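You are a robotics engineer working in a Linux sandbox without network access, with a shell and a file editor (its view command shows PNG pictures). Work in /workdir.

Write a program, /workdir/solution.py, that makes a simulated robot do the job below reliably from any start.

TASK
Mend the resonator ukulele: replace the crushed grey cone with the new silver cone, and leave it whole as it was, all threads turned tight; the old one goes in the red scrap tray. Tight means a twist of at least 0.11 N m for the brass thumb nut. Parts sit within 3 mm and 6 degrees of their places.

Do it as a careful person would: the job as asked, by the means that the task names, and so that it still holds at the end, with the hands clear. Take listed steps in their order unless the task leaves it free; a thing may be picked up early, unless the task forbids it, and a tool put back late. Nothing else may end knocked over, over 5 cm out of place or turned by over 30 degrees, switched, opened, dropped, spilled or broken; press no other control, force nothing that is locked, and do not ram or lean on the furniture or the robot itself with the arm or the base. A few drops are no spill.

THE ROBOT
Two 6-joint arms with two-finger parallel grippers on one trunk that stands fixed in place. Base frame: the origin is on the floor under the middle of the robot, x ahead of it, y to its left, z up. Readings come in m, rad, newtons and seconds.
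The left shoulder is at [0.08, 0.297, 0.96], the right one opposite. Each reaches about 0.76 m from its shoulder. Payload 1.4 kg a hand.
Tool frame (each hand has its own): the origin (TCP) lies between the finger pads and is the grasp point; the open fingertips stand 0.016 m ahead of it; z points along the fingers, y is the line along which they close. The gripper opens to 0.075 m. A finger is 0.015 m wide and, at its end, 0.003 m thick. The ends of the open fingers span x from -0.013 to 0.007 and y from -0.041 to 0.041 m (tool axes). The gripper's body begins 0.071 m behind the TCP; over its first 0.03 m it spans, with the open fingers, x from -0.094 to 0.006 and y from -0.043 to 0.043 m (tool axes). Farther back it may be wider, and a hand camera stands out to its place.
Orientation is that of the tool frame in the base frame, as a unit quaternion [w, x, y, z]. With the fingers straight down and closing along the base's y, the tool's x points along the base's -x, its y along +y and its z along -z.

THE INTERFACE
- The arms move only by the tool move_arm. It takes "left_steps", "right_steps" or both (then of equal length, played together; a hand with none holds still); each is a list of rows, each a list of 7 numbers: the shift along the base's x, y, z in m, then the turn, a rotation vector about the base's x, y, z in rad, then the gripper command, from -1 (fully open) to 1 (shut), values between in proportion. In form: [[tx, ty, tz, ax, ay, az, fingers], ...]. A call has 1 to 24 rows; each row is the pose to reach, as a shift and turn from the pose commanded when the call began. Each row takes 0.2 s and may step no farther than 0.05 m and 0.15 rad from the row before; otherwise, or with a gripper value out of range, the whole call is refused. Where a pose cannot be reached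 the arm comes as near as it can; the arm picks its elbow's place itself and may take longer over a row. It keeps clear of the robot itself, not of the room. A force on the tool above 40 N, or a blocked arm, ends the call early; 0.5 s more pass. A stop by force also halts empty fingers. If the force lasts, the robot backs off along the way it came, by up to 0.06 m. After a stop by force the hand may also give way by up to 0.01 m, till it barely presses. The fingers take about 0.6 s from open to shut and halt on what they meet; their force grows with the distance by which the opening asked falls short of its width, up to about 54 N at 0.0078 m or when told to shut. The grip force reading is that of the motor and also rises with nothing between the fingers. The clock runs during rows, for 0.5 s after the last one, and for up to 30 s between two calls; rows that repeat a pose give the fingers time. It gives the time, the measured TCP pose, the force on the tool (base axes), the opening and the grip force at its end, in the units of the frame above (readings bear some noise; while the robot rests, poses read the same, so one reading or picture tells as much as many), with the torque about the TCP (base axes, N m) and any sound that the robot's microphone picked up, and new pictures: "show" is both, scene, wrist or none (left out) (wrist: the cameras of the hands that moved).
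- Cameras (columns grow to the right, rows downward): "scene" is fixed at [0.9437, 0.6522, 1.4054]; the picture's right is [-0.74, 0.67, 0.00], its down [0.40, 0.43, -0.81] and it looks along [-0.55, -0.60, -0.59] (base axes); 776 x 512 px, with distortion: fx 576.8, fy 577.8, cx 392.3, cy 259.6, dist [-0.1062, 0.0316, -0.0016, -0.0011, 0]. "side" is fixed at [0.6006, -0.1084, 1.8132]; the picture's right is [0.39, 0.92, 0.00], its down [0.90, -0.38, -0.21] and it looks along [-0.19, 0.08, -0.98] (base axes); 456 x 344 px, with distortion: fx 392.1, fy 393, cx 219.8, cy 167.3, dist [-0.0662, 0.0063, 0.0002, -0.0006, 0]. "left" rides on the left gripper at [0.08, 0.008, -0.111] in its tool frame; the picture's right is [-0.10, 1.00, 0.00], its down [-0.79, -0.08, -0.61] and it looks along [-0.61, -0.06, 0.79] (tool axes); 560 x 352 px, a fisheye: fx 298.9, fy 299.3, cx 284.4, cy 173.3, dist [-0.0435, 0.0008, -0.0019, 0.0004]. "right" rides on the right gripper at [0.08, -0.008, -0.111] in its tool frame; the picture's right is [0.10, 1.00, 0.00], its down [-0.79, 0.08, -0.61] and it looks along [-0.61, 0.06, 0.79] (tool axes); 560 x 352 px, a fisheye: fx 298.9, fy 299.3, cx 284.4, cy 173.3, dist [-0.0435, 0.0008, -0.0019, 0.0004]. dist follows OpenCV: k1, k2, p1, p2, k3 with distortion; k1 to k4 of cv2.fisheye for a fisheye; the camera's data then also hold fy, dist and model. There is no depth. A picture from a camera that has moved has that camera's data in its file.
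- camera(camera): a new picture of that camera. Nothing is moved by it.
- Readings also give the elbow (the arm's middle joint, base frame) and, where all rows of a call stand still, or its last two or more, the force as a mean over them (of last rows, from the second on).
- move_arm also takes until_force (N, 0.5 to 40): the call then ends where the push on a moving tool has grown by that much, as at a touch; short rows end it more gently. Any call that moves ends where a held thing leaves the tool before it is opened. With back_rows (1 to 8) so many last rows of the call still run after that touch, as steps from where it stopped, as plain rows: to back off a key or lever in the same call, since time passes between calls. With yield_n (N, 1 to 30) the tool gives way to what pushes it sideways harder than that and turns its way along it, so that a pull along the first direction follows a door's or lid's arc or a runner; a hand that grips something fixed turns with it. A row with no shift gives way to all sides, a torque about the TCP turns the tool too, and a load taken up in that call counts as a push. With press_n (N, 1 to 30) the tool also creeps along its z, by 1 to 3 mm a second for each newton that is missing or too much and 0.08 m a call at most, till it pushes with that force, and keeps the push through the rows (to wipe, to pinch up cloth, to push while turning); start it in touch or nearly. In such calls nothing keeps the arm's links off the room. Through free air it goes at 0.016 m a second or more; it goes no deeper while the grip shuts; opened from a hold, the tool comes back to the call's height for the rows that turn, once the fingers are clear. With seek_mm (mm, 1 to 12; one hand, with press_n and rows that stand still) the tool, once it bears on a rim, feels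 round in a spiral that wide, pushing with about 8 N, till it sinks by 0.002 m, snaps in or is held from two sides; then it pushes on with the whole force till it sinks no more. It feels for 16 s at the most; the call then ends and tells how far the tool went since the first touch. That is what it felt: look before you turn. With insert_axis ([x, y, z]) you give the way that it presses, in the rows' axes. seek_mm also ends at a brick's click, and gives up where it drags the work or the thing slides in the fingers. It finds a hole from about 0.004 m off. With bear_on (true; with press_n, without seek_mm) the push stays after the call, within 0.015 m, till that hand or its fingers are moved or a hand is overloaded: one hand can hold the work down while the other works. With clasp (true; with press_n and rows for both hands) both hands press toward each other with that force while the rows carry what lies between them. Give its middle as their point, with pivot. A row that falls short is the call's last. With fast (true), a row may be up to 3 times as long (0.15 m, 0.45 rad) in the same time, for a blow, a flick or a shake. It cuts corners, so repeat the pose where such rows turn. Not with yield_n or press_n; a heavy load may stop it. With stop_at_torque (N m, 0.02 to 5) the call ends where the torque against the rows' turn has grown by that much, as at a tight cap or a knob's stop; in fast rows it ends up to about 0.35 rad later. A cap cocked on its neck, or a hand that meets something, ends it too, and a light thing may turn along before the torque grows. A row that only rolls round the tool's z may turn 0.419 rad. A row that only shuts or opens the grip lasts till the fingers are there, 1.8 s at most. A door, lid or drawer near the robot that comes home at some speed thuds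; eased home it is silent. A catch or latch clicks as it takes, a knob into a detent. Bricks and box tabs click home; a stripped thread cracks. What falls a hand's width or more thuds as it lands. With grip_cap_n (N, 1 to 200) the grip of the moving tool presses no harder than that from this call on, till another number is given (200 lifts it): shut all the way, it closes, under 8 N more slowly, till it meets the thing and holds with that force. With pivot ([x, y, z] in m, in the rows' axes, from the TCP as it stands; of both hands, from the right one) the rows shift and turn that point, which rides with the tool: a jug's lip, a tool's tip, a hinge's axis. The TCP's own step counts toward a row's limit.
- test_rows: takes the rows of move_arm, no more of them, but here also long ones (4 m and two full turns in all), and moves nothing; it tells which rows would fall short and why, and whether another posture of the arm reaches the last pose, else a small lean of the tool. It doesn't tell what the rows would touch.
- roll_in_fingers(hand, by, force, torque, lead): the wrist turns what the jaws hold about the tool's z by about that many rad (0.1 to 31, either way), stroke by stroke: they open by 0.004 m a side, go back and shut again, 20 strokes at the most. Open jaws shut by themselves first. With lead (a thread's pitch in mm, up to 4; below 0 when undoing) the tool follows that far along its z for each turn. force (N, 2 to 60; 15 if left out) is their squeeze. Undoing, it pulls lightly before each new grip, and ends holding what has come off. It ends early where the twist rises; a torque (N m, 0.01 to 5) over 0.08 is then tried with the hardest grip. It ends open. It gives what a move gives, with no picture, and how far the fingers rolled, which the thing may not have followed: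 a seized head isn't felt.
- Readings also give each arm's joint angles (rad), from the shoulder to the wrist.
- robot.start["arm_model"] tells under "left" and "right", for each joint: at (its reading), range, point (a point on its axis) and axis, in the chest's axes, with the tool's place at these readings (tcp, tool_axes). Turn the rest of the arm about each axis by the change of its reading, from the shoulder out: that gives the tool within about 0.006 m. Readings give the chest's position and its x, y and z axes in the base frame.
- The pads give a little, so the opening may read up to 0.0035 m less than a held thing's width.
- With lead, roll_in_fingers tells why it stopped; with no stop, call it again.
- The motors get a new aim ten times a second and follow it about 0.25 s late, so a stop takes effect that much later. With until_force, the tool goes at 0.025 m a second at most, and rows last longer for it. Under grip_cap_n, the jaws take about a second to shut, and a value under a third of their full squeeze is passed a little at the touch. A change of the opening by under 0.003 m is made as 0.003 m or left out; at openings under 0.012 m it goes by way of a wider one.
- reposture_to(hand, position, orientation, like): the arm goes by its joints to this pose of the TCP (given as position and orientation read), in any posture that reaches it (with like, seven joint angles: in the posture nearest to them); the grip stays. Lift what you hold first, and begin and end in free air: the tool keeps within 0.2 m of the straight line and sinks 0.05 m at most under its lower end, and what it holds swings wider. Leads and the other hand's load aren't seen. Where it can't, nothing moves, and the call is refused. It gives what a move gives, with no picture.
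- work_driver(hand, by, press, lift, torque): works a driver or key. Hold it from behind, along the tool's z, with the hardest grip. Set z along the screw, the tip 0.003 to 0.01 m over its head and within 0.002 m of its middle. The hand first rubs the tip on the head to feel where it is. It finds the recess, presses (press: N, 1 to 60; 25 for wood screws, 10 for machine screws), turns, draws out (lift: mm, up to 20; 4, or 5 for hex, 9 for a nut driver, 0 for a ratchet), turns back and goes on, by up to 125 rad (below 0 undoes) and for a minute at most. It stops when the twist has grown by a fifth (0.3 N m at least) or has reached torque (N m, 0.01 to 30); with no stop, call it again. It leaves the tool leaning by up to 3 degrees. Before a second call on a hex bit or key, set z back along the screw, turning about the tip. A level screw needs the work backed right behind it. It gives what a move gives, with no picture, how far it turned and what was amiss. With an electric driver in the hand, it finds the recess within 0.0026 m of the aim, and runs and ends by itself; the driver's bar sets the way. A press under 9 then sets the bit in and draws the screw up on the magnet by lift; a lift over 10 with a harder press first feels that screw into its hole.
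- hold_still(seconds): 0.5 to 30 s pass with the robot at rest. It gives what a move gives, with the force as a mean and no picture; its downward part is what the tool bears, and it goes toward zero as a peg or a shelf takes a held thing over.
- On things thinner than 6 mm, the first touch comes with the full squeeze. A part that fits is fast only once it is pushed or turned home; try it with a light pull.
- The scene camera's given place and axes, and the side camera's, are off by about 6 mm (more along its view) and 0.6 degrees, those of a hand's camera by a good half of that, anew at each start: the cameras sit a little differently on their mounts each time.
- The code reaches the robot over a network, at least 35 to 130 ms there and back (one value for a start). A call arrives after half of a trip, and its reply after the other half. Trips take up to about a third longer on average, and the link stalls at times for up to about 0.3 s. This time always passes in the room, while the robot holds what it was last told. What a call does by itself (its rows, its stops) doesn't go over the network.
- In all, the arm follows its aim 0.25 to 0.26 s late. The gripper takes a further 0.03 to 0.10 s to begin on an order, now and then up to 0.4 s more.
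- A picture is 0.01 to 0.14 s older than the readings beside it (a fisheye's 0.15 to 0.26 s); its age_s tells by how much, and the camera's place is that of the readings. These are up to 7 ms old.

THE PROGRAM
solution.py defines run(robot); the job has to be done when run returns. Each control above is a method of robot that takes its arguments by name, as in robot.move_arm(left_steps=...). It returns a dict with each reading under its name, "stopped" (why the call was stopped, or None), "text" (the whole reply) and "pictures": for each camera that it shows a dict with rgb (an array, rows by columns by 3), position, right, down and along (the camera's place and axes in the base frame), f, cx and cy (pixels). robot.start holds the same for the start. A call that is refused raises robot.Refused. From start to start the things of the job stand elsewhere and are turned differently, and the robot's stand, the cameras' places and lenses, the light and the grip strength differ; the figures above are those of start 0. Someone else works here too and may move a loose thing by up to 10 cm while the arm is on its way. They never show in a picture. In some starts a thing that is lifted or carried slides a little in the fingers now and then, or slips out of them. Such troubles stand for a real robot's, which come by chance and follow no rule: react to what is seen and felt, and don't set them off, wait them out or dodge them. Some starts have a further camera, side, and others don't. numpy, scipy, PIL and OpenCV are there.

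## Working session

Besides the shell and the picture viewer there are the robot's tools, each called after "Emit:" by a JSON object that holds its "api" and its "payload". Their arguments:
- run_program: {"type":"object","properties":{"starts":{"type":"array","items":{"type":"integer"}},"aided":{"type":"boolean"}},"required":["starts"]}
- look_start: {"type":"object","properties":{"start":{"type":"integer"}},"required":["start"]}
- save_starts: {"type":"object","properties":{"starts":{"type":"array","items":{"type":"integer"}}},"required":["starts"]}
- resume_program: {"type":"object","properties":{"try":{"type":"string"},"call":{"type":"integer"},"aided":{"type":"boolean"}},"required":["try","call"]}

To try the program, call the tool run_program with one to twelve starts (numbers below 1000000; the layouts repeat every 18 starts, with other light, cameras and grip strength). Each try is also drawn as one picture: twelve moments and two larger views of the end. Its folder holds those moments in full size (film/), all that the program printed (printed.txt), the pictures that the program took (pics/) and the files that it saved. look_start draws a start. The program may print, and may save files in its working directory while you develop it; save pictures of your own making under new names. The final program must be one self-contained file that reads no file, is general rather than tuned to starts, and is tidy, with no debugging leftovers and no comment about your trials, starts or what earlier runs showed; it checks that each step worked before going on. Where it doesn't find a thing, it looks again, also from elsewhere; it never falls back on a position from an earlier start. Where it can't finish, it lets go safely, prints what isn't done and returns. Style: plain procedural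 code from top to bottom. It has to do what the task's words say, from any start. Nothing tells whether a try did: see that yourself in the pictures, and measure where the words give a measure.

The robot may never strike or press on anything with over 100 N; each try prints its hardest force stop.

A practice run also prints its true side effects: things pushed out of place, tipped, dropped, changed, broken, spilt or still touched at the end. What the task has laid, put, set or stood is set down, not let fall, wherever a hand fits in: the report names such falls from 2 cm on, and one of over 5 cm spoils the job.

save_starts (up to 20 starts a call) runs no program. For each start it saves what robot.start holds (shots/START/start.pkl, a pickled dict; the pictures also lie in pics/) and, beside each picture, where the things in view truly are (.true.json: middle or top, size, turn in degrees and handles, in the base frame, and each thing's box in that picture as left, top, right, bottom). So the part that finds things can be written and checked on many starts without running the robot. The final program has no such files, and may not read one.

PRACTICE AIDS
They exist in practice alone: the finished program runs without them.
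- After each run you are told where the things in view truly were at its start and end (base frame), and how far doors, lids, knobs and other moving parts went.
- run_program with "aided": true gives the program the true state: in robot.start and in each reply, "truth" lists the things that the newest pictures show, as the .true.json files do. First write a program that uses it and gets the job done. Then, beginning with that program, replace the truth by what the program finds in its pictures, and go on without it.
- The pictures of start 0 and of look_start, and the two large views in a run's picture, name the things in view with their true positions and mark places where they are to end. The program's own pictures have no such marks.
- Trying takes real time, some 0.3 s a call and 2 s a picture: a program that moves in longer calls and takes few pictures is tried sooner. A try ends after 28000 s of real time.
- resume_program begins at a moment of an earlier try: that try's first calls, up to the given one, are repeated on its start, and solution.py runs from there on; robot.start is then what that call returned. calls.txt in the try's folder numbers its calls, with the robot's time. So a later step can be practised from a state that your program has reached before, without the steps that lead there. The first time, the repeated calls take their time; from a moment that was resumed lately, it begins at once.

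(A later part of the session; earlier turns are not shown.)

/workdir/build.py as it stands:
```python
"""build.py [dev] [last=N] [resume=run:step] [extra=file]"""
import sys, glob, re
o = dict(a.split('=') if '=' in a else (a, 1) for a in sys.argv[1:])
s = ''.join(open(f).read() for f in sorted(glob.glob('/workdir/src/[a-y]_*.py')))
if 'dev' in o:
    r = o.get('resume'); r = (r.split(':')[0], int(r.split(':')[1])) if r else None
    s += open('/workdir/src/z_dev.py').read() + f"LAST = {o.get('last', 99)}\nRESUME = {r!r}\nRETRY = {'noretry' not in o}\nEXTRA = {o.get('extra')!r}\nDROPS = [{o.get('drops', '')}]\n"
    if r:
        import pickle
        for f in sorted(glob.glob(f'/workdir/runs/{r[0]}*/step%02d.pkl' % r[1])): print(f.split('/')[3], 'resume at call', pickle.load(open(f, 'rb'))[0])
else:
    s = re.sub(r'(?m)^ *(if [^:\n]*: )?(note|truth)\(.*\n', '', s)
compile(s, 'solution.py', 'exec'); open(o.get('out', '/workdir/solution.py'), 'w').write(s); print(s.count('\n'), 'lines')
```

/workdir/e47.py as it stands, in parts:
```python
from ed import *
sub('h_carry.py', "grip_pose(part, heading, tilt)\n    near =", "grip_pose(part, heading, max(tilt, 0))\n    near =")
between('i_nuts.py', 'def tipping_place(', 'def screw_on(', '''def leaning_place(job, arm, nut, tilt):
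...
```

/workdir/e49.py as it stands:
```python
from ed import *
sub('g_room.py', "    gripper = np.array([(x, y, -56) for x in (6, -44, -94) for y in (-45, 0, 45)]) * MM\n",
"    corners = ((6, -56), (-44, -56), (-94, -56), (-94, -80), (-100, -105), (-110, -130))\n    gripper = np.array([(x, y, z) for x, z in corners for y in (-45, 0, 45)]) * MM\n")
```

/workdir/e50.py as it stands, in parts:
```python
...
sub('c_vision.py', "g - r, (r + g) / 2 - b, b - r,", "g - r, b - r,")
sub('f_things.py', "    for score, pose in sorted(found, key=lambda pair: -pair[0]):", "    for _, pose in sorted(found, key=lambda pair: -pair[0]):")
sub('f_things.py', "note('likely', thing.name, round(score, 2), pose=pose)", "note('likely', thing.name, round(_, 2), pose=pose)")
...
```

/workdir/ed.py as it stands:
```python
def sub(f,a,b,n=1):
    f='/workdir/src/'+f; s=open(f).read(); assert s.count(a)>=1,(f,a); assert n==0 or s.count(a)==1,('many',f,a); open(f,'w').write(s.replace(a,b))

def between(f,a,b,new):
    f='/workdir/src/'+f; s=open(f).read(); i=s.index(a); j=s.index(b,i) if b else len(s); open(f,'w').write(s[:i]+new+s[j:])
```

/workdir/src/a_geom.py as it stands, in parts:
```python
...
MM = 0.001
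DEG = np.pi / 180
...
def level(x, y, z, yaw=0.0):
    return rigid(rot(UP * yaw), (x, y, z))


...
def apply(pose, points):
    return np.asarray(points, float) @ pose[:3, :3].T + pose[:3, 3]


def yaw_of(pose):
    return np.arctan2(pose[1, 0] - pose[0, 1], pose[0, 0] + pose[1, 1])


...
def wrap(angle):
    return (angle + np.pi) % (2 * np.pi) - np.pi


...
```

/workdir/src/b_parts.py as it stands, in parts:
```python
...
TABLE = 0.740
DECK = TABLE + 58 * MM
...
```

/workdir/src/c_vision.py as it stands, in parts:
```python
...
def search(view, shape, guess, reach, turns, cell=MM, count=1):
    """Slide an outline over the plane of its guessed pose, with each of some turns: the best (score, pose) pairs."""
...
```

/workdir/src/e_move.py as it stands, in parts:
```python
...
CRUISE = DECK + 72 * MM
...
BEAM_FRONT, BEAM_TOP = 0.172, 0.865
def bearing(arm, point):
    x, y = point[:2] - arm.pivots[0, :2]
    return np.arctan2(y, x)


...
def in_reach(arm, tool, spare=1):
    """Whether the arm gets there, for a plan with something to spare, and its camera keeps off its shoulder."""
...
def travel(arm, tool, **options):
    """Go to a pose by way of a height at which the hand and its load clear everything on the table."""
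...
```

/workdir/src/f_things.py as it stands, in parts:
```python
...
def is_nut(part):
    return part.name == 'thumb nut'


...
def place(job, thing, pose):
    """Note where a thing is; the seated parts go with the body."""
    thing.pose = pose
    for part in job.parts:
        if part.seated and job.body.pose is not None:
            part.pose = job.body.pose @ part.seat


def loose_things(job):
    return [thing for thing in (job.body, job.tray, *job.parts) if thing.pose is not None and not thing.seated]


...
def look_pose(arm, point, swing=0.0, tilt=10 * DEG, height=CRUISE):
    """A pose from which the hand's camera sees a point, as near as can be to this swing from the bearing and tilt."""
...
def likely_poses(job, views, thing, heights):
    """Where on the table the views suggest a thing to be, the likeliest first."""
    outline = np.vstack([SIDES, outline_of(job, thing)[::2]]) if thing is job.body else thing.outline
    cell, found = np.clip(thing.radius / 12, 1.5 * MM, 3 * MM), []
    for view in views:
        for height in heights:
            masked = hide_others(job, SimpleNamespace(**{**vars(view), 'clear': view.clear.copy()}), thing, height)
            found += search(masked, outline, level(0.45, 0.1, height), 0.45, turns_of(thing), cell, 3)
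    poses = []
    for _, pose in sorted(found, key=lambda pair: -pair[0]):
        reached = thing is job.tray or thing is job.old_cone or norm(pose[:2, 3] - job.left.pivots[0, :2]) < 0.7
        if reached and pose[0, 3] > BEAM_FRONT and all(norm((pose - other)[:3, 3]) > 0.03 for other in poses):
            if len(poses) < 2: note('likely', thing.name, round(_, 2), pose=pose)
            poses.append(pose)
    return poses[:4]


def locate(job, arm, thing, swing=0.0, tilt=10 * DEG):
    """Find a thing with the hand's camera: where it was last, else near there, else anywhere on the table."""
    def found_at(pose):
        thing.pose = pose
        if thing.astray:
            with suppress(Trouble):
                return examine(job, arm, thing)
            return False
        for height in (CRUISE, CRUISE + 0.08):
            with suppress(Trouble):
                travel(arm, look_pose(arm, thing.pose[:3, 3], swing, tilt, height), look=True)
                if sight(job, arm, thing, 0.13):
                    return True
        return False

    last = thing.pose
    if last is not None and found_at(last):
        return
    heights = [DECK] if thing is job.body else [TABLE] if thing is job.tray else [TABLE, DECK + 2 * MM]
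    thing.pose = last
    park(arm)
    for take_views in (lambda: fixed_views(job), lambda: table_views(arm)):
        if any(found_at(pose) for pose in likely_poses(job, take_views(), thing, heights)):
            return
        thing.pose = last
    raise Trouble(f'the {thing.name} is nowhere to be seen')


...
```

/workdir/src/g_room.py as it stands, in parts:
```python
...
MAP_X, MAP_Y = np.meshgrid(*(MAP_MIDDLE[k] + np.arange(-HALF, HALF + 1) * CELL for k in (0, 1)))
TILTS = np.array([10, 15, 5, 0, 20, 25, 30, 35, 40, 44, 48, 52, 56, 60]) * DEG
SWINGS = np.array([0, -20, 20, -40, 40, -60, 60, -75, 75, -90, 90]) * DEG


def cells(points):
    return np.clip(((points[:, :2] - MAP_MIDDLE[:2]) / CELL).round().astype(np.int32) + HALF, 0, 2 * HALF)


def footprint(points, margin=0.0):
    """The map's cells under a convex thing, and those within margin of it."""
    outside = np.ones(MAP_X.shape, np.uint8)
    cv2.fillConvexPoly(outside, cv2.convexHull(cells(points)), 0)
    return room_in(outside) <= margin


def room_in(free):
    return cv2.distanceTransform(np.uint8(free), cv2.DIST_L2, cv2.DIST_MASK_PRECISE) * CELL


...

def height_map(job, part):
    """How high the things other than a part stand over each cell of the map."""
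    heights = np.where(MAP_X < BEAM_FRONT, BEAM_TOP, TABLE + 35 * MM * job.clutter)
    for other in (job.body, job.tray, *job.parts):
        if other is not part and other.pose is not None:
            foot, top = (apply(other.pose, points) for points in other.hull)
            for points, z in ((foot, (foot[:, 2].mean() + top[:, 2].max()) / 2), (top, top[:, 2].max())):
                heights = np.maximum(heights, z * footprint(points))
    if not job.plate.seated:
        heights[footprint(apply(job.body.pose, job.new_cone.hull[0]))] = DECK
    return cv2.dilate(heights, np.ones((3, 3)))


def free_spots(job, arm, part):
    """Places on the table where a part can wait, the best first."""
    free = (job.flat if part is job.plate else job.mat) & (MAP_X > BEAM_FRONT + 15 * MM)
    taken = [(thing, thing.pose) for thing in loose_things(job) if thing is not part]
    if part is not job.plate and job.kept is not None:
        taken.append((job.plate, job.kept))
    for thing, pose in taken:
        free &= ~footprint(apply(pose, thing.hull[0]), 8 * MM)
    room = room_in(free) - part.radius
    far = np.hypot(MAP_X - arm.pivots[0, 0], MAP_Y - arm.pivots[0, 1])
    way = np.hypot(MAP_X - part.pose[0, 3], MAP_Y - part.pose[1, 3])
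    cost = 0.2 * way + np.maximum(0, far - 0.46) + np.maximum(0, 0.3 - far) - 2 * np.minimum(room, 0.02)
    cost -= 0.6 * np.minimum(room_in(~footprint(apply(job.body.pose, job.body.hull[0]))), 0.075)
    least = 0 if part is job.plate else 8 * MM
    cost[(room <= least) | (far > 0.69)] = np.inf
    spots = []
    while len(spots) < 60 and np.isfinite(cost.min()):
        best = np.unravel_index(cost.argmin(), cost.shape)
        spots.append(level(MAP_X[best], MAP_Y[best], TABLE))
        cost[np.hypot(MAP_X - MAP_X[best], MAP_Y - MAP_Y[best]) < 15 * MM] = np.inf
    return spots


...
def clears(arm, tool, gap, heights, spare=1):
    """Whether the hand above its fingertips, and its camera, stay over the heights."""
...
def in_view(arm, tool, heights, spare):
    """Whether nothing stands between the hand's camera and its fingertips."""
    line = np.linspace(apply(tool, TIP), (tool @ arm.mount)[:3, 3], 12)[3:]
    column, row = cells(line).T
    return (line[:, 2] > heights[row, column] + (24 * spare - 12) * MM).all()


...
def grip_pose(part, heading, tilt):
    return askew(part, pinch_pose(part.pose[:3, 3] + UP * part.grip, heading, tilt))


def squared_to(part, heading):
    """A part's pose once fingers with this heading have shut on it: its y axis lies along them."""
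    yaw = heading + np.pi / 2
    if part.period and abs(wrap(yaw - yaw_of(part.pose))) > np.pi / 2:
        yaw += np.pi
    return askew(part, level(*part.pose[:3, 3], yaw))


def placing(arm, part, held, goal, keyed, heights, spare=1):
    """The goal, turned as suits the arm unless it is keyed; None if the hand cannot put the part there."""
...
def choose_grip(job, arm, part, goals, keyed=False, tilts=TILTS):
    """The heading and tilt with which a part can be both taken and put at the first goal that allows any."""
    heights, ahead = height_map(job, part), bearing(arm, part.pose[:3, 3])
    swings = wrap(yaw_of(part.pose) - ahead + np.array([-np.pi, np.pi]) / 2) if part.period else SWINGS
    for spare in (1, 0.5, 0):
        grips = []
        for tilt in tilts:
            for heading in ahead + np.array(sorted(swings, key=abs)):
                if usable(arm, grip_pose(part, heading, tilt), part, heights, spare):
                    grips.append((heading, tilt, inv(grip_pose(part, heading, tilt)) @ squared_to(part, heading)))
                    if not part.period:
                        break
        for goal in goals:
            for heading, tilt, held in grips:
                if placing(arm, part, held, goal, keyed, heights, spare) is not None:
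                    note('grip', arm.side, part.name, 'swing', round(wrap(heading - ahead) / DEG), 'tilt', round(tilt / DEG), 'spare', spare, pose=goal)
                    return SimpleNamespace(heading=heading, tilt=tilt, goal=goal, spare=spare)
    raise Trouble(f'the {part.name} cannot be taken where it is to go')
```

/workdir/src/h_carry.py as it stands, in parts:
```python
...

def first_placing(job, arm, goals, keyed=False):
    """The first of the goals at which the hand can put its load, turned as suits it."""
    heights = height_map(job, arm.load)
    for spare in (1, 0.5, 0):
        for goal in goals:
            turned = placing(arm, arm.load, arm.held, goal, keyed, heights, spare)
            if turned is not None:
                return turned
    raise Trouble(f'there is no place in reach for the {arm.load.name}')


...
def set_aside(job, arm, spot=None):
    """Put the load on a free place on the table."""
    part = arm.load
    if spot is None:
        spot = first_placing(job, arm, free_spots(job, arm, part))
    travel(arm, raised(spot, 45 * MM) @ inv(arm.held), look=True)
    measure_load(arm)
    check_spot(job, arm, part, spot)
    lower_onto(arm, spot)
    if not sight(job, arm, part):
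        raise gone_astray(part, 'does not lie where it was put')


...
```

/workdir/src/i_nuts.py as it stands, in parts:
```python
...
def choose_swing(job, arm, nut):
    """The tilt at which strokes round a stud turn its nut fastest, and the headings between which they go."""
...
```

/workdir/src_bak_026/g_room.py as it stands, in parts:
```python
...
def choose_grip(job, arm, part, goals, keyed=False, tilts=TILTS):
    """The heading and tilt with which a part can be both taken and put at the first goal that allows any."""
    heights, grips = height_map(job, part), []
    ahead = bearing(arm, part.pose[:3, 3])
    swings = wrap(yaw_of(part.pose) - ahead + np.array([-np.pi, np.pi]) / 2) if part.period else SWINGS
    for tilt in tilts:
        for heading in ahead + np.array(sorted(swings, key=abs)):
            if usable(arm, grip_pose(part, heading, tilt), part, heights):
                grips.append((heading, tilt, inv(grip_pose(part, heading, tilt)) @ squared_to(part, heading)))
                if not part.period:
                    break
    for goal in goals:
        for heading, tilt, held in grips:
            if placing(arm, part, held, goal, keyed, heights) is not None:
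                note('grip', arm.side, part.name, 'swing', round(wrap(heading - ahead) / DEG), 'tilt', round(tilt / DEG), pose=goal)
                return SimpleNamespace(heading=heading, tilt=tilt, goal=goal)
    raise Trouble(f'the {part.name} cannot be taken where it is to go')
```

View /workdir/v/a.png

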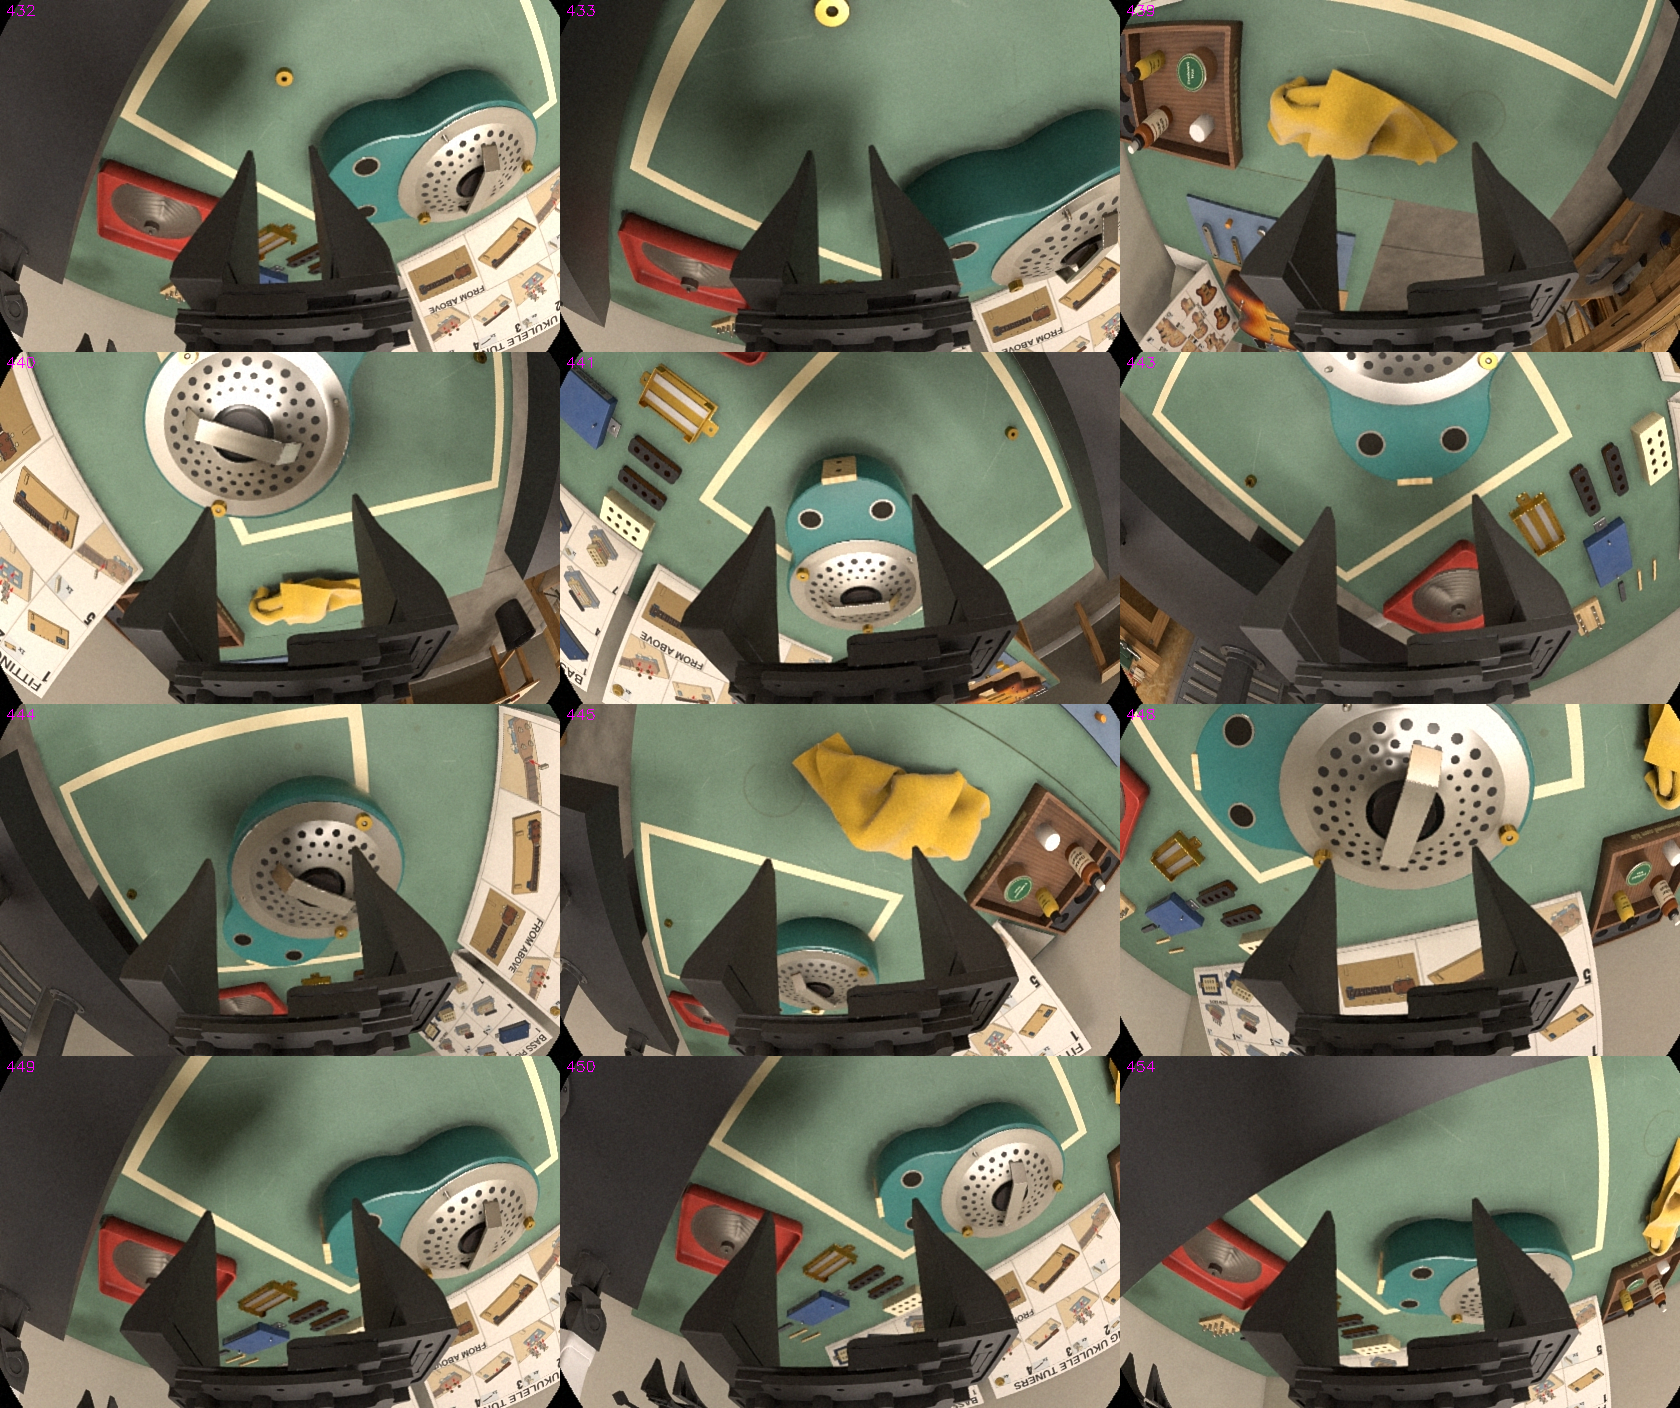

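```bash
cd /workdir && python3 - <<'EOF'
import re,glob,numpy as np
for f in sorted(glob.glob('runs/04[0-7]_start*/notes.txt')):
    step=''
    for l in open(f):
        if l.startswith('STEP'): step=l.split()[1]
        m=re.search(r'sight (\w+ ?\w*) ([\d.]+) (\d+) \[(.*)\]',l)
        if m and float(m[2])>0.55:
            v=np.array(m[4].split(),float)
            if np.hypot(*v[:2])>25 and m[1].strip()!='tray': print(f[5:17],'s'+step,m[1],round(np.hypot(*v[:2])),v[5],end=' | ')
EOF
cat > t72.py <<'EOF'
import dv
from dv import *
call,job=pickle.load(open('runs/044_start84/step08.pkl','rb')); arm=job.left; b=job.bridge
place(job,job.body,level(0.430,0.142,DECK,-55*DEG)); job.clutter[:]=False
for x,y,yaw in ((0.287,0.145,-127),(0.291,0.145,-127),(0.295,0.145,-127)):
    b.pose=level(x,y,TABLE,yaw*DEG); H=height_map(job,b); h=yaw*DEG+np.pi/2
    print(x)
    for spare in (1,0):
        print('  ',spare,' '.join('%d:%s%s%s%s'%(round(t/DEG),*['-c'[int(clears(arm,grip_pose(b,h,t),0.016,H,spare))],'-r'[int(in_reach(arm,grip_pose(b,h,t),spare))],'-v'[int(in_view(arm,grip_pose(b,h,t),H,spare))],'-P'[placing(arm,b,inv(grip_pose(b,h,t))@squared_to(b,h),job.body.pose@b.seat,True,H,spare) is not None]]) for t in np.sort(TILTS)[:9]))
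print(arm.limits)
EOF
echo; python3 t72.py; python3 - <<'EOF'
import json,glob,numpy as np
for f in sorted(glob.glob('/workdir/runs/048_start192/pics/2[4-9]?_left.json')):
    j=json.load(open(f)); print(f[-13:-10],np.round(j['position'],2).tolist(),end='; ')
EOF
```

```text
043_start55/ s8 bridge 63 2.5 | 043_start66/ s7 body 29 -4.1 | 044_start72/ s10 thumb nut 74 -0.0 | 044_start84/ s7 body 26 -3.1 | 045_start91/ s11 thumb nut 72 0.0 | 045_start93/ s6 body 33 149.6 | 045_start93/ s6 body 32 149.6 | 045_start97/ s11 thumb nut 59 -0.0 | 046_start0/n s21 thumb nut 66 0.0 | 046_start1/n s21 thumb nut 72 -0.0 | 046_start11/ s0 new cone 29 0.0 | 046_start8/n s21 thumb nut 56 -0.0 | 047_start1/n s22 thumb nut 58 -0.0 | 047_start11/ s0 new cone 29 -0.0 | 047_start13/ s22 thumb nut 66 0.0 | 047_start4/n s22 thumb nut 76 -0.0 | 
0.287
   1 0:-rvP 5:-rvP 10:-rvP 15:-rvP 20:-rvP 25:-rvP 30:-rvP 35:-rvP 40:-rvP
   0 0:-rvP 5:-rvP 10:-rvP 15:-rvP 20:crvP 25:-rvP 30:-rvP 35:-rvP 40:-rvP
0.291
   1 0:-rvP 5:-rvP 10:-rvP 15:-rvP 20:-rvP 25:crvP 30:-rvP 35:-rvP 40:-rvP
   0 0:-rvP 5:-rvP 10:-rvP 15:-rvP 20:-rvP 25:crvP 30:-rvP 35:-rvP 40:-rvP
0.295
   1 0:-rvP 5:-rvP 10:-rvP 15:-rvP 20:-rvP 25:-rvP 30:crvP 35:-rvP 40:-rvP
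   0 0:-rvP 5:-rvP 10:-rvP 15:-rvP 20:-rvP 25:-rvP 30:crvP 35:-rvP 40:-rvP
[[-2.583  3.019]
 [-1.536  2.059]
 [ 0.035  3.054]
 [-1.536  1.536]
 [ 0.035  3.107]
 [-2.059  2.059]]
253 [0.33, 0.12, 0.94]; 254 [0.33, 0.12, 0.94]; 258 [0.33, 0.12, 0.93]; 259 [0.27, 0.06, 0.9]; 263 [0.27, 0.07, 0.89]; 264 [0.37, 0.34, 1.01]; 265 [0.33, 0.08, 0.98]; 266 [0.34, 0.09, 0.96]; 271 [0.34, 0.09, 0.95]; 272 [0.4, 0.35, 0.91]; 275 [0.4, 0.35, 0.9]; 276 [0.33, 0.08, 0.98]; 277 [0.34, 0.09, 0.96]; 282 [0.34, 0.09, 0.94]; 283 [0.21, 0.14, 0.91]; 287 [0.21, 0.14, 0.9]; 
```

```bash
cd /workdir && cat > e51.py <<'EOF'
from ed import *
# more looks, from the sides
sub('f_things.py', '''        for height in (CRUISE, CRUISE + 0.08):
            with suppress(Trouble):
                travel(arm, look_pose(arm, thing.pose[:3, 3], swing, tilt, height), look=True)
''', '''        for turn, rise in ((swing, 0), (swing, 0.08), (-75 * DEG, 0.03), (75 * DEG, 0.03)):
            with suppress(Trouble):
                travel(arm, look_pose(arm, thing.pose[:3, 3], turn, tilt, CRUISE + rise), look=True)
''')
sub('f_things.py', "heights = [DECK] if thing is job.body else [TABLE] if thing is job.tray else [TABLE, DECK + 2 * MM]",
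    "heights = [DECK] if thing is job.body else [TABLE, DECK + 2 * MM] if thing.astray else [TABLE]")
sub('f_things.py', '''    poses = []
    for _, pose in sorted(found''', '''    if is_nut(thing):  # other small brass things lie about, so the nearer to its last place the likelier
        found = [(score - norm((pose - thing.pose)[:2, 3]) / 2, pose) for score, pose in found]
    poses = []
    for _, pose in sorted(found''')
# margins round what stands on the table
sub('g_room.py', '''def height_map(job, part):
    """How high the things other than a part stand over each cell of the map."""''', '''def height_map(job, part, margin=1):
    """How high the things other than a part stand over each cell of the map, or within margin cells of it."""''')
sub('g_room.py', "return cv2.dilate(heights, np.ones((3, 3)))", "return cv2.dilate(heights, np.ones((2 * margin + 1,) * 2))")
sub('g_room.py', "SWINGS = np.array([0, -20, 20, -40, 40, -60, 60, -75, 75, -90, 90]) * DEG\n",
 "SWINGS = np.array([0, -20, 20, -40, 40, -60, 60, -75, 75, -90, 90]) * DEG\nCLOSE_SWINGS = np.array(sorted(range(-130, 131, 10), key=abs)) * DEG\nLEEWAYS = ((1, 1), (0.5, 1), (0, 1), (0, 0))  # spare reach and height, and cells of margin, from ample to none\n")
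sub('g_room.py', '''    heights, ahead = height_map(job, part), bearing(arm, part.pose[:3, 3])
    swings = wrap(yaw_of(part.pose) - ahead + np.array([-np.pi, np.pi]) / 2) if part.period else SWINGS
    for spare in (1, 0.5, 0):
        grips = []
''', '''    ahead = bearing(arm, part.pose[:3, 3])
    for spare, margin in LEEWAYS:
        heights, swings, grips = height_map(job, part, margin), SWINGS if margin else CLOSE_SWINGS, []
        if part.period:
            swings = wrap(yaw_of(part.pose) - ahead + np.array([-np.pi, np.pi]) / 2)
''')
sub('g_room.py', "spare=spare)", "spare=spare + margin - 1)")
sub('h_carry.py', '''def first_placing(job, arm, goals, keyed=False):
    """The first of the goals at which the hand can put its load, turned as suits it."""
    heights = height_map(job, arm.load)
    for spare in (1, 0.5, 0):
''', '''def first_placing(job, arm, goals, keyed=False, leeways=LEEWAYS):
    """The first of the goals at which the hand can put its load, turned as suits it."""
    for spare, margin in leeways:
        heights = height_map(job, arm.load, margin)
''')
sub('h_carry.py', '''    if spot is None:
        spot = first_placing(job, arm, free_spots(job, arm, part))
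''', '''    if spot is None:
        roomy = ((1, 4), (1, 2)) if part.radius < 0.03 else ()  # the hand must get at it again if it shifts a little
        spot = first_placing(job, arm, free_spots(job, arm, part), leeways=roomy + LEEWAYS)
''')
sub('g_room.py', "    least = 0 if part is job.plate else 8 * MM\n", "    if part is not job.plate:\n        cost += np.maximum(0, BEAM_FRONT + 0.15 - MAP_X)\n    least = 0 if part is job.plate else 8 * MM\n")
EOF
python3 e51.py && cat > t73.py <<'EOF'
import dv, sys, time
from dv import *
dv.note=lambda *a,**k:None
rng=np.random.default_rng(0); T=time.time(); tot=np.zeros((2,2),int)
for s in range(int(sys.argv[1]),18,2):
    d=[d for d in sorted(dv._g.glob('/workdir/runs/04[345]_start*')) if int(d.split('start')[1])%18==s and dv._g.glob(d+'/step12.pkl')][0]
    ld=lambda k:pickle.load(open(d+'/step%02d.pkl'%k,'rb'))[1]
    # new spots
    spots={}; out=[]
    for k in (1,2,3,5):
        job=ld(k); arm=job.left; parts={1:job.nuts[0],2:job.nuts[1],3:job.nuts[2],5:job.bridge}
        for j,p in spots.items(): parts[j].pose=p
        part=parts[k]
        if k<5: sw=choose_swing(job,arm,part); h,t=sw.ahead,sw.tilt
        else: g=choose_grip(job,arm,part,free_spots(job,arm,part)); h,t=g.heading,g.tilt
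        arm.load,arm.held=part,inv(grip_pose(part,h,t))@squared_to(part,h); part.seated=False
        spots[k]=first_placing(job,arm,free_spots(job,arm,part),leeways=((1,4),(1,2))+LEEWAYS)
    for k,j in ((8,5),(10,1),(11,2),(12,3)):
        job=ld(k); arm=job.left; parts={1:job.nuts[0],2:job.nuts[1],3:job.nuts[2],5:job.bridge}; old=parts[j].pose
        for i,p in spots.items():
            if not parts[i].seated: parts[i].pose=p
        part=parts[j]; free=job.flat&(MAP_X>BEAM_FRONT)
        for th in loose_things(job):
            if th is not part: free=free&~footprint(apply(th.pose,th.hull[0]))
        room=room_in(free)-part.radius; bad=[]; n=0
        for a in np.arange(8)*np.pi/4+rng.uniform(0,1):
            p=level(*rng.uniform(0.055,0.08)*np.array([np.cos(a),np.sin(a)]),0)@spots[j]; c,r=cells(p[None,:3,3])[0]
            if room[r,c]<0.01: continue
            part.pose=p; n+=1
            try: choose_grip(job,arm,part,[job.body.pose@part.seat],bool(part.period))
            except dv.Trouble: bad.append((*(p[:2,3]*1e3).round().astype(int).tolist(),round(room[r,c]*1e3)))
        tot[int(j==5)]+=(len(bad),n)
        out.append('%d,%d>%d,%d %d/%d %s'%(*old[:2,3]*1e3,*spots[j][:2,3]*1e3,len(bad),n,bad or ''))
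    print(s,' | '.join(out),flush=True)
print(tot,time.time()-T)
EOF
python3 t73.py 0 > o0.txt 2>&1 & python3 t73.py 1 > o1.txt 2>&1; wait; cat o0.txt o1.txt
```

```text
0 400,390>398,432 0/3  | 427,311>418,376 0/3  | 400,94>402,312 0/4  | 391,278>374,376 0/7 
2 365,440>382,480 0/2  | 423,352>422,352 0/3  | 395,264>362,424 0/3  | 399,392>322,448 0/4 
4 355,255>358,-47 0/2  | 374,328>374,328 0/5  | 364,-38>450,472 0/4  | 331,-4>334,324 0/7 
Traceback (most recent call last):
  File "/workdir/t73.py", line 6, in <module>
    d=[d for d in sorted(dv._g.glob('/workdir/runs/04[345]_start*')) if int(d.split('start')[1])%18==s and dv._g.glob(d+'/step12.pkl')][0]
      ~~~~~~~~~~~~~~~~~~~~~~~~~~~~~~~~~~~~~~~~~~~~~~~~~~~~~~~~~~~~~~~~~~~~~~~~~~~~~~~~~~~~~~~~~~~~~~~~~~~~~~~~~~~~~~~~~~~~~~~~~~~~~~~~~^^^
IndexError: list index out of range
1 479,440>346,404 0/3  | 423,366>486,412 0/5  | 511,388>434,32 0/7  | 440,69>406,-4 0/8 
3 293,110>490,348 0/1  | 366,271>430,332 0/6  | 350,18>322,-16 0/6  | 329,59>346,-51 0/6 
5 382,449>386,451 0/4  | 369,389>370,388 0/5  | 346,-61>346,-44 0/5  | 332,147>338,416 0/8 
7 389,244>358,244 0/4  | 450,245>406,252 0/4  | 422,147>382,164 0/6  | 418,194>390,208 0/7 
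9 354,34>322,459 0/4  | 364,247>518,332 0/5  | 498,267>378,-27 0/3  | 396,6>346,0 0/5 
11 294,-33>302,124 0/5  | 473,320>470,320 0/3  | 274,71>306,-32 0/4  | 276,25>342,260 0/4 
13 390,348>322,504 0/2  | 412,214>394,328 0/3  | 334,134>410,232 0/3  | 307,102>498,428 0/4 
15 378,-45>550,252 0/2  | 357,256>390,336 0/4  | 503,258>362,-40 0/5  | 365,10>350,328 0/7 
17 337,413>406,480 0/0  | 361,286>346,396 0/3  | 527,228>374,432 0/6  | 396,-4>390,-16 0/6 
[[  0 138]
 [  0  25]] 41.75186252593994
```

```bash
cd /workdir && cat > e52.py <<'EOF'
from ed import *
sub('h_carry.py', "roomy = ((1, 4), (1, 2)) if part.radius < 0.03 else ()  # the hand must get at it again if it shifts a little",
 "roomy = ((1, 3), (1, 2)) if part is job.bridge else ()  # it can be taken again only along its saddle")
sub('g_room.py', "cost += np.maximum(0, BEAM_FRONT + 0.15 - MAP_X)", "cost += 0.6 * np.maximum(0, BEAM_FRONT + 0.14 - MAP_X)")
EOF
python3 e52.py && sed -i "s/leeways=((1,4),(1,2))+LEEWAYS/leeways=(((1,3),(1,2)) if k==5 else ())+LEEWAYS/; s/np.arange(8)\*np.pi\/4/np.arange(14)*np.pi\/7/; s/room\[r,c\]<0.01/room[r,c]<0.006/; s/if int(d.split('start')\[1\])%18==s and dv._g.glob(d+'\/step12.pkl')\]\[0\]/if int(d.split('start')[1])%18==s and dv._g.glob(d+'\/step12.pkl')][0]/; s/runs\/04\[345\]_start/runs\/04[0-5]_start/" t73.py && (python3 t73.py 0 > o0.txt 2>&1 & python3 t73.py 1 > o1.txt 2>&1; wait); cat o0.txt o1.txt | cut -c1-260; ls runs/*/step12.pkl | cut -d/ -f2 | tr '\n' ' '
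```

```text
0 400,390>398,432 0/7  | 427,311>418,376 0/7  | 400,94>402,312 0/8  | 391,278>374,376 0/14 
2 365,440>366,440 0/6  | 423,352>422,352 0/6  | 395,264>394,264 0/7  | 399,392>398,392 0/7 
4 355,255>466,492 0/1  | 374,328>374,328 0/10  | 364,-38>346,-60 0/8  | 331,-4>330,-32 0/7 
Traceback (most recent call last):
  File "/workdir/t73.py", line 6, in <module>
    d=[d for d in sorted(dv._g.glob('/workdir/runs/04[0-5]_start*')) if int(d.split('start')[1])%18==s and dv._g.glob(d+'/step12.pkl')][0]
      ~~~~~~~~~~~~~~~~~~~~~~~~~~~~~~~~~~~~~~~~~~~~~~~~~~~~~~~~~~~~~~~~~~~~~~~~~~~~~~~~~~~~~~~~~~~~~~~~~~~~~~~~~~~~~~~~~~~~~~~~~~~~~~~~~^^^
IndexError: list index out of range
1 479,440>346,404 0/6  | 423,366>486,412 0/10  | 511,388>434,32 0/13  | 440,69>406,-4 0/14 
3 293,110>490,348 0/3  | 366,271>430,332 0/8  | 350,18>314,0 0/9  | 329,59>310,44 0/9 
5 382,449>382,448 0/8  | 369,389>370,388 0/10  | 346,-61>346,-60 0/10  | 332,147>330,148 0/10 
7 389,244>358,244 1/7 [(287, 213, 26)] | 450,245>406,252 0/9  | 422,147>382,164 0/11  | 418,194>390,208 0/11 
9 354,34>322,459 0/7  | 364,247>358,264 0/6  | 498,267>518,332 0/10  | 396,6>374,-23 0/8 
11 294,-33>298,52 0/5  | 473,320>470,320 0/7  | 274,71>310,-51 0/7  | 276,25>294,112 0/9 
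13 390,348>498,444 0/1  | 412,214>390,344 0/5  | 334,134>414,216 0/5  | 307,102>306,128 0/8 
15 378,-45>534,248 0/3  | 357,256>390,336 0/10  | 503,258>362,-40 0/7  | 365,10>350,-7 0/8 
17 337,413>386,463 0/2  | 361,286>346,396 0/8  | 527,228>530,232 0/9  | 396,-4>390,-16 0/10 
[[  0 241]
 [  1  42]] 56.14414954185486
026_start1 026_start12 026_start4 033_start0 033_start11 033_start14 033_start17 033_start2 033_start3 033_start5 033_start6 033_start8 035_start19 035_start2009 035_start22 035_start25 035_start27 035_start28 035_start30 035_start3005 035_start31 035_start33 035_start34 039_start36 039_start37 039_start38 039_start39 039_start43 039_start45 039_start48 039_start50 043_start54 043_start55 043_start57 043_start58 043_start61 043_start63 043_start64 043_start66 043_start67 043_start69 043_start70 043_start71 044_start72 044_start73 044_start76 044_start77 044_start79 044_start81 044_start82 044_start84 044_start85 044_start86 044_start87 044_start88 045_start101 045_start104 045_start105 045_start106 045_start107 045_start90 045_start91 045_start92 045_start97 045_start98 
```

```bash
cd /workdir && python3 - <<'EOF'
from ed import *
sub('h_carry.py', "roomy = ((1, 3), (1, 2)) if part is job.bridge else ()", "roomy = ((1, 2),) if part is job.bridge else ()")
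EOF
sed -i "s/((1,3),(1,2)) if k==5/((1,2),) if k==5/; s/runs\/04\[0-5\]_start\*'))/runs\/04[0-5]_start*'))+sorted(dv._g.glob('\/workdir\/runs\/03[59]_start*'))[::-1]+sorted(dv._g.glob('\/workdir\/runs\/033_start*'))/; s/ld=lambda k:pickle.load(open(d+'\/step%02d.pkl'%k,'rb'))\[1\]/ld=lambda k:fixj(pickle.load(open(d+'\/step%02d.pkl'%k,'rb'))[1])/" t73.py && sed -i "3a def fixj(job):\n    for p in (job.body,job.tray,*job.parts): p.astray=getattr(p,'astray',False)\n    job.mat=job.mat if hasattr(job,'mat') else job.flat\n    return job" t73.py && cat > t74.py <<'EOF'
import dv
from dv import *
call,job=pickle.load(open('runs/045_start98/step12.pkl','rb')); arm=job.left; n=job.nuts[2]
print(job.body.pose[:3,3], n.pose[:3,3])
for x,y in ((0.201,0.157),(0.21,0.157),(0.22,0.157),(0.24,0.157),(0.2,0.3),(0.23,0.3),(0.21,0.0),(0.23,0.0),(0.21,0.45)):
    n.pose=level(x,y,TABLE); print(x,y,end=' ')
    for turn,rise in ((0,0),(-75,0.03),(75,0.03)):
        try:
            e=(look_pose(arm,n.pose[:3,3],turn*DEG,10*DEG,CRUISE+rise)@arm.mount)[:3,3]; print('%.3f'%(x+(e[0]-x)*(0.86-TABLE)/(e[2]-TABLE)),end=' ')
        except dv.Trouble: print('far',end=' ')
    try: choose_grip(job,arm,n,[job.body.pose@n.seat])
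    except dv.Trouble: pass
call,job=pickle.load(open('runs/044_start84/step08.pkl','rb')); arm=job.left; b=job.bridge
place(job,job.body,level(0.430,0.142,DECK,-55*DEG))
for x in (0.291,0.293,0.295,0.297,0.299,0.303):
    b.pose=level(x,0.145,TABLE,-127*DEG)
    try: choose_grip(job,arm,b,[job.body.pose@b.seat],True)
    except dv.Trouble: pass
EOF
(python3 t73.py 0 > o0.txt 2>&1 & python3 t74.py; wait); cut -c1-260 o0.txt
```

```text
[0.491 0.185 0.799] [0.282 0.095 0.74 ]
0.201 0.157 0.140 0.233 0.150  raised: the thumb nut cannot be taken where it is to go
0.21 0.157 0.152 0.241 0.159  raised: the thumb nut cannot be taken where it is to go
0.22 0.157 0.161 0.249 0.170  grip left thumb nut swing -40 tilt 10 spare 0 [ 406.   178.7  806.5   -0.2   -0.1 -125.7]
0.24 0.157 0.188 0.266 0.192  grip left thumb nut swing -40 tilt 10 spare 1 [ 406.   178.7  806.5   -0.2   -0.1 -125.7]
0.2 0.3 0.165 0.189 0.181  raised: the thumb nut cannot be taken where it is to go
0.23 0.3 0.187 0.219 0.211  grip left thumb nut swing -75 tilt 10 spare 1 [ 406.   178.7  806.5   -0.2   -0.1 -125.7]
0.21 0.0 0.187 0.255 0.154  raised: the thumb nut cannot be taken where it is to go
0.23 0.0 0.204 0.273 0.174  grip left thumb nut swing -10 tilt 10 spare 0 [ 406.   178.7  806.5   -0.2   -0.1 -125.7]
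0.21 0.45 0.190 0.163 0.235  raised: the thumb nut cannot be taken where it is to go
 grip left bridge swing -3 tilt 25 spare 1 [430.3 142.1 805.    0.    0.  -55. ]
 grip left bridge swing -3 tilt 30 spare 1 [430.3 142.1 805.    0.    0.  -55. ]
 grip left bridge swing -4 tilt 30 spare 1 [430.3 142.1 805.    0.    0.  -55. ]
 grip left bridge swing -4 tilt 35 spare 1 [430.3 142.1 805.    0.    0.  -55. ]
 grip left bridge swing -4 tilt 35 spare 1 [430.3 142.1 805.    0.    0.  -55. ]
 grip left bridge swing -4 tilt 40 spare 1 [430.3 142.1 805.    0.    0.  -55. ]
0 400,390>398,432 0/7  | 427,311>418,376 0/7  | 400,94>402,312 0/8  | 391,278>374,376 0/14 
2 365,440>366,440 0/6  | 423,352>422,352 0/6  | 395,264>394,264 0/7  | 399,392>398,392 0/7 
4 355,255>466,492 0/1  | 374,328>374,328 0/10  | 364,-38>346,-60 0/8  | 331,-4>330,-32 0/7 
6 369,356>430,416 0/3  | 366,226>382,248 0/1  | 387,259>370,336 0/3  | 270,118>398,368 0/5 
8 293,35>310,44 0/5  | 512,384>510,384 0/11  | 337,-14>334,-11 0/11  | 281,94>398,316 0/6 
10 498,93>386,500 0/2  | 396,268>422,356 0/7  | 503,147>502,132 2/11 [(463, 176, 6), (466, 83, 8)] | 423,357>394,328 0/9 
12 297,54>302,52 0/4  | 387,281>358,352 0/11  | 380,1>358,-32 0/11  | 344,20>326,-4 0/11 
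14 365,252>366,252 0/7  | 385,332>386,332 0/10  | 374,-37>362,-19 0/10  | 358,1>358,56 0/10 
16 386,149>370,144 0/5  | 425,187>386,200 0/12  | 426,47>378,40 0/12  | 407,90>374,84 0/13 
[[  2 238]
 [  0  40]] 52.21794390678406
```

```bash
cd /workdir && python3 build.py && python3 lint.py && awk 'length>120' solution.py; cp solution.py final_049.py; cp -r src src_bak_049; diff final_048.py final_049.py
```

```text
1758 lines
unused top: ['run']
rare attrs []
839a840,841
>     if is_nut(thing):  # other small brass things lie about, so the nearer to its last place the likelier
>         found = [(score - norm((pose - thing.pose)[:2, 3]) / 2, pose) for score, pose in found]
856c858
<         for height in (CRUISE, CRUISE + 0.08):
---
>         for turn, rise in ((swing, 0), (swing, 0.08), (-75 * DEG, 0.03), (75 * DEG, 0.03)):
858c860
<                 travel(arm, look_pose(arm, thing.pose[:3, 3], swing, tilt, height), look=True)
---
>                 travel(arm, look_pose(arm, thing.pose[:3, 3], turn, tilt, CRUISE + rise), look=True)
866c868
<     heights = [DECK] if thing is job.body else [TABLE] if thing is job.tray else [TABLE, DECK + 2 * MM]
---
>     heights = [DECK] if thing is job.body else [TABLE, DECK + 2 * MM] if thing.astray else [TABLE]
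932a935,936
> CLOSE_SWINGS = np.array(sorted(range(-130, 131, 10), key=abs)) * DEG
> LEEWAYS = ((1, 1), (0.5, 1), (0, 1), (0, 0))  # spare reach and height, and cells of margin, from ample to none
978,979c982,983
< def height_map(job, part):
<     """How high the things other than a part stand over each cell of the map."""
---
> def height_map(job, part, margin=1):
>     """How high the things other than a part stand over each cell of the map, or within margin cells of it."""
988c992
<     return cv2.dilate(heights, np.ones((3, 3)))
---
>     return cv2.dilate(heights, np.ones((2 * margin + 1,) * 2))
1003a1008,1009
>     if part is not job.plate:
>         cost += 0.6 * np.maximum(0, BEAM_FRONT + 0.14 - MAP_X)
1080,1083c1086,1090
<     heights, ahead = height_map(job, part), bearing(arm, part.pose[:3, 3])
<     swings = wrap(yaw_of(part.pose) - ahead + np.array([-np.pi, np.pi]) / 2) if part.period else SWINGS
<     for spare in (1, 0.5, 0):
<         grips = []
---
>     ahead = bearing(arm, part.pose[:3, 3])
>     for spare, margin in LEEWAYS:
>         heights, swings, grips = height_map(job, part, margin), SWINGS if margin else CLOSE_SWINGS, []
>         if part.period:
>             swings = wrap(yaw_of(part.pose) - ahead + np.array([-np.pi, np.pi]) / 2)
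1093c1100
<                     return SimpleNamespace(heading=heading, tilt=tilt, goal=goal, spare=spare)
---
>                     return SimpleNamespace(heading=heading, tilt=tilt, goal=goal, spare=spare + margin - 1)
1196c1203
< def first_placing(job, arm, goals, keyed=False):
---
> def first_placing(job, arm, goals, keyed=False, leeways=LEEWAYS):
1198,1199c1205,1206
<     heights = height_map(job, arm.load)
<     for spare in (1, 0.5, 0):
---
>     for spare, margin in leeways:
>         heights = height_map(job, arm.load, margin)
1328c1335,1336
<         spot = first_placing(job, arm, free_spots(job, arm, part))
---
>         roomy = ((1, 2),) if part is job.bridge else ()  # it can be taken again only along its saddle
>         spot = first_placing(job, arm, free_spots(job, arm, part), leeways=roomy + LEEWAYS)
```

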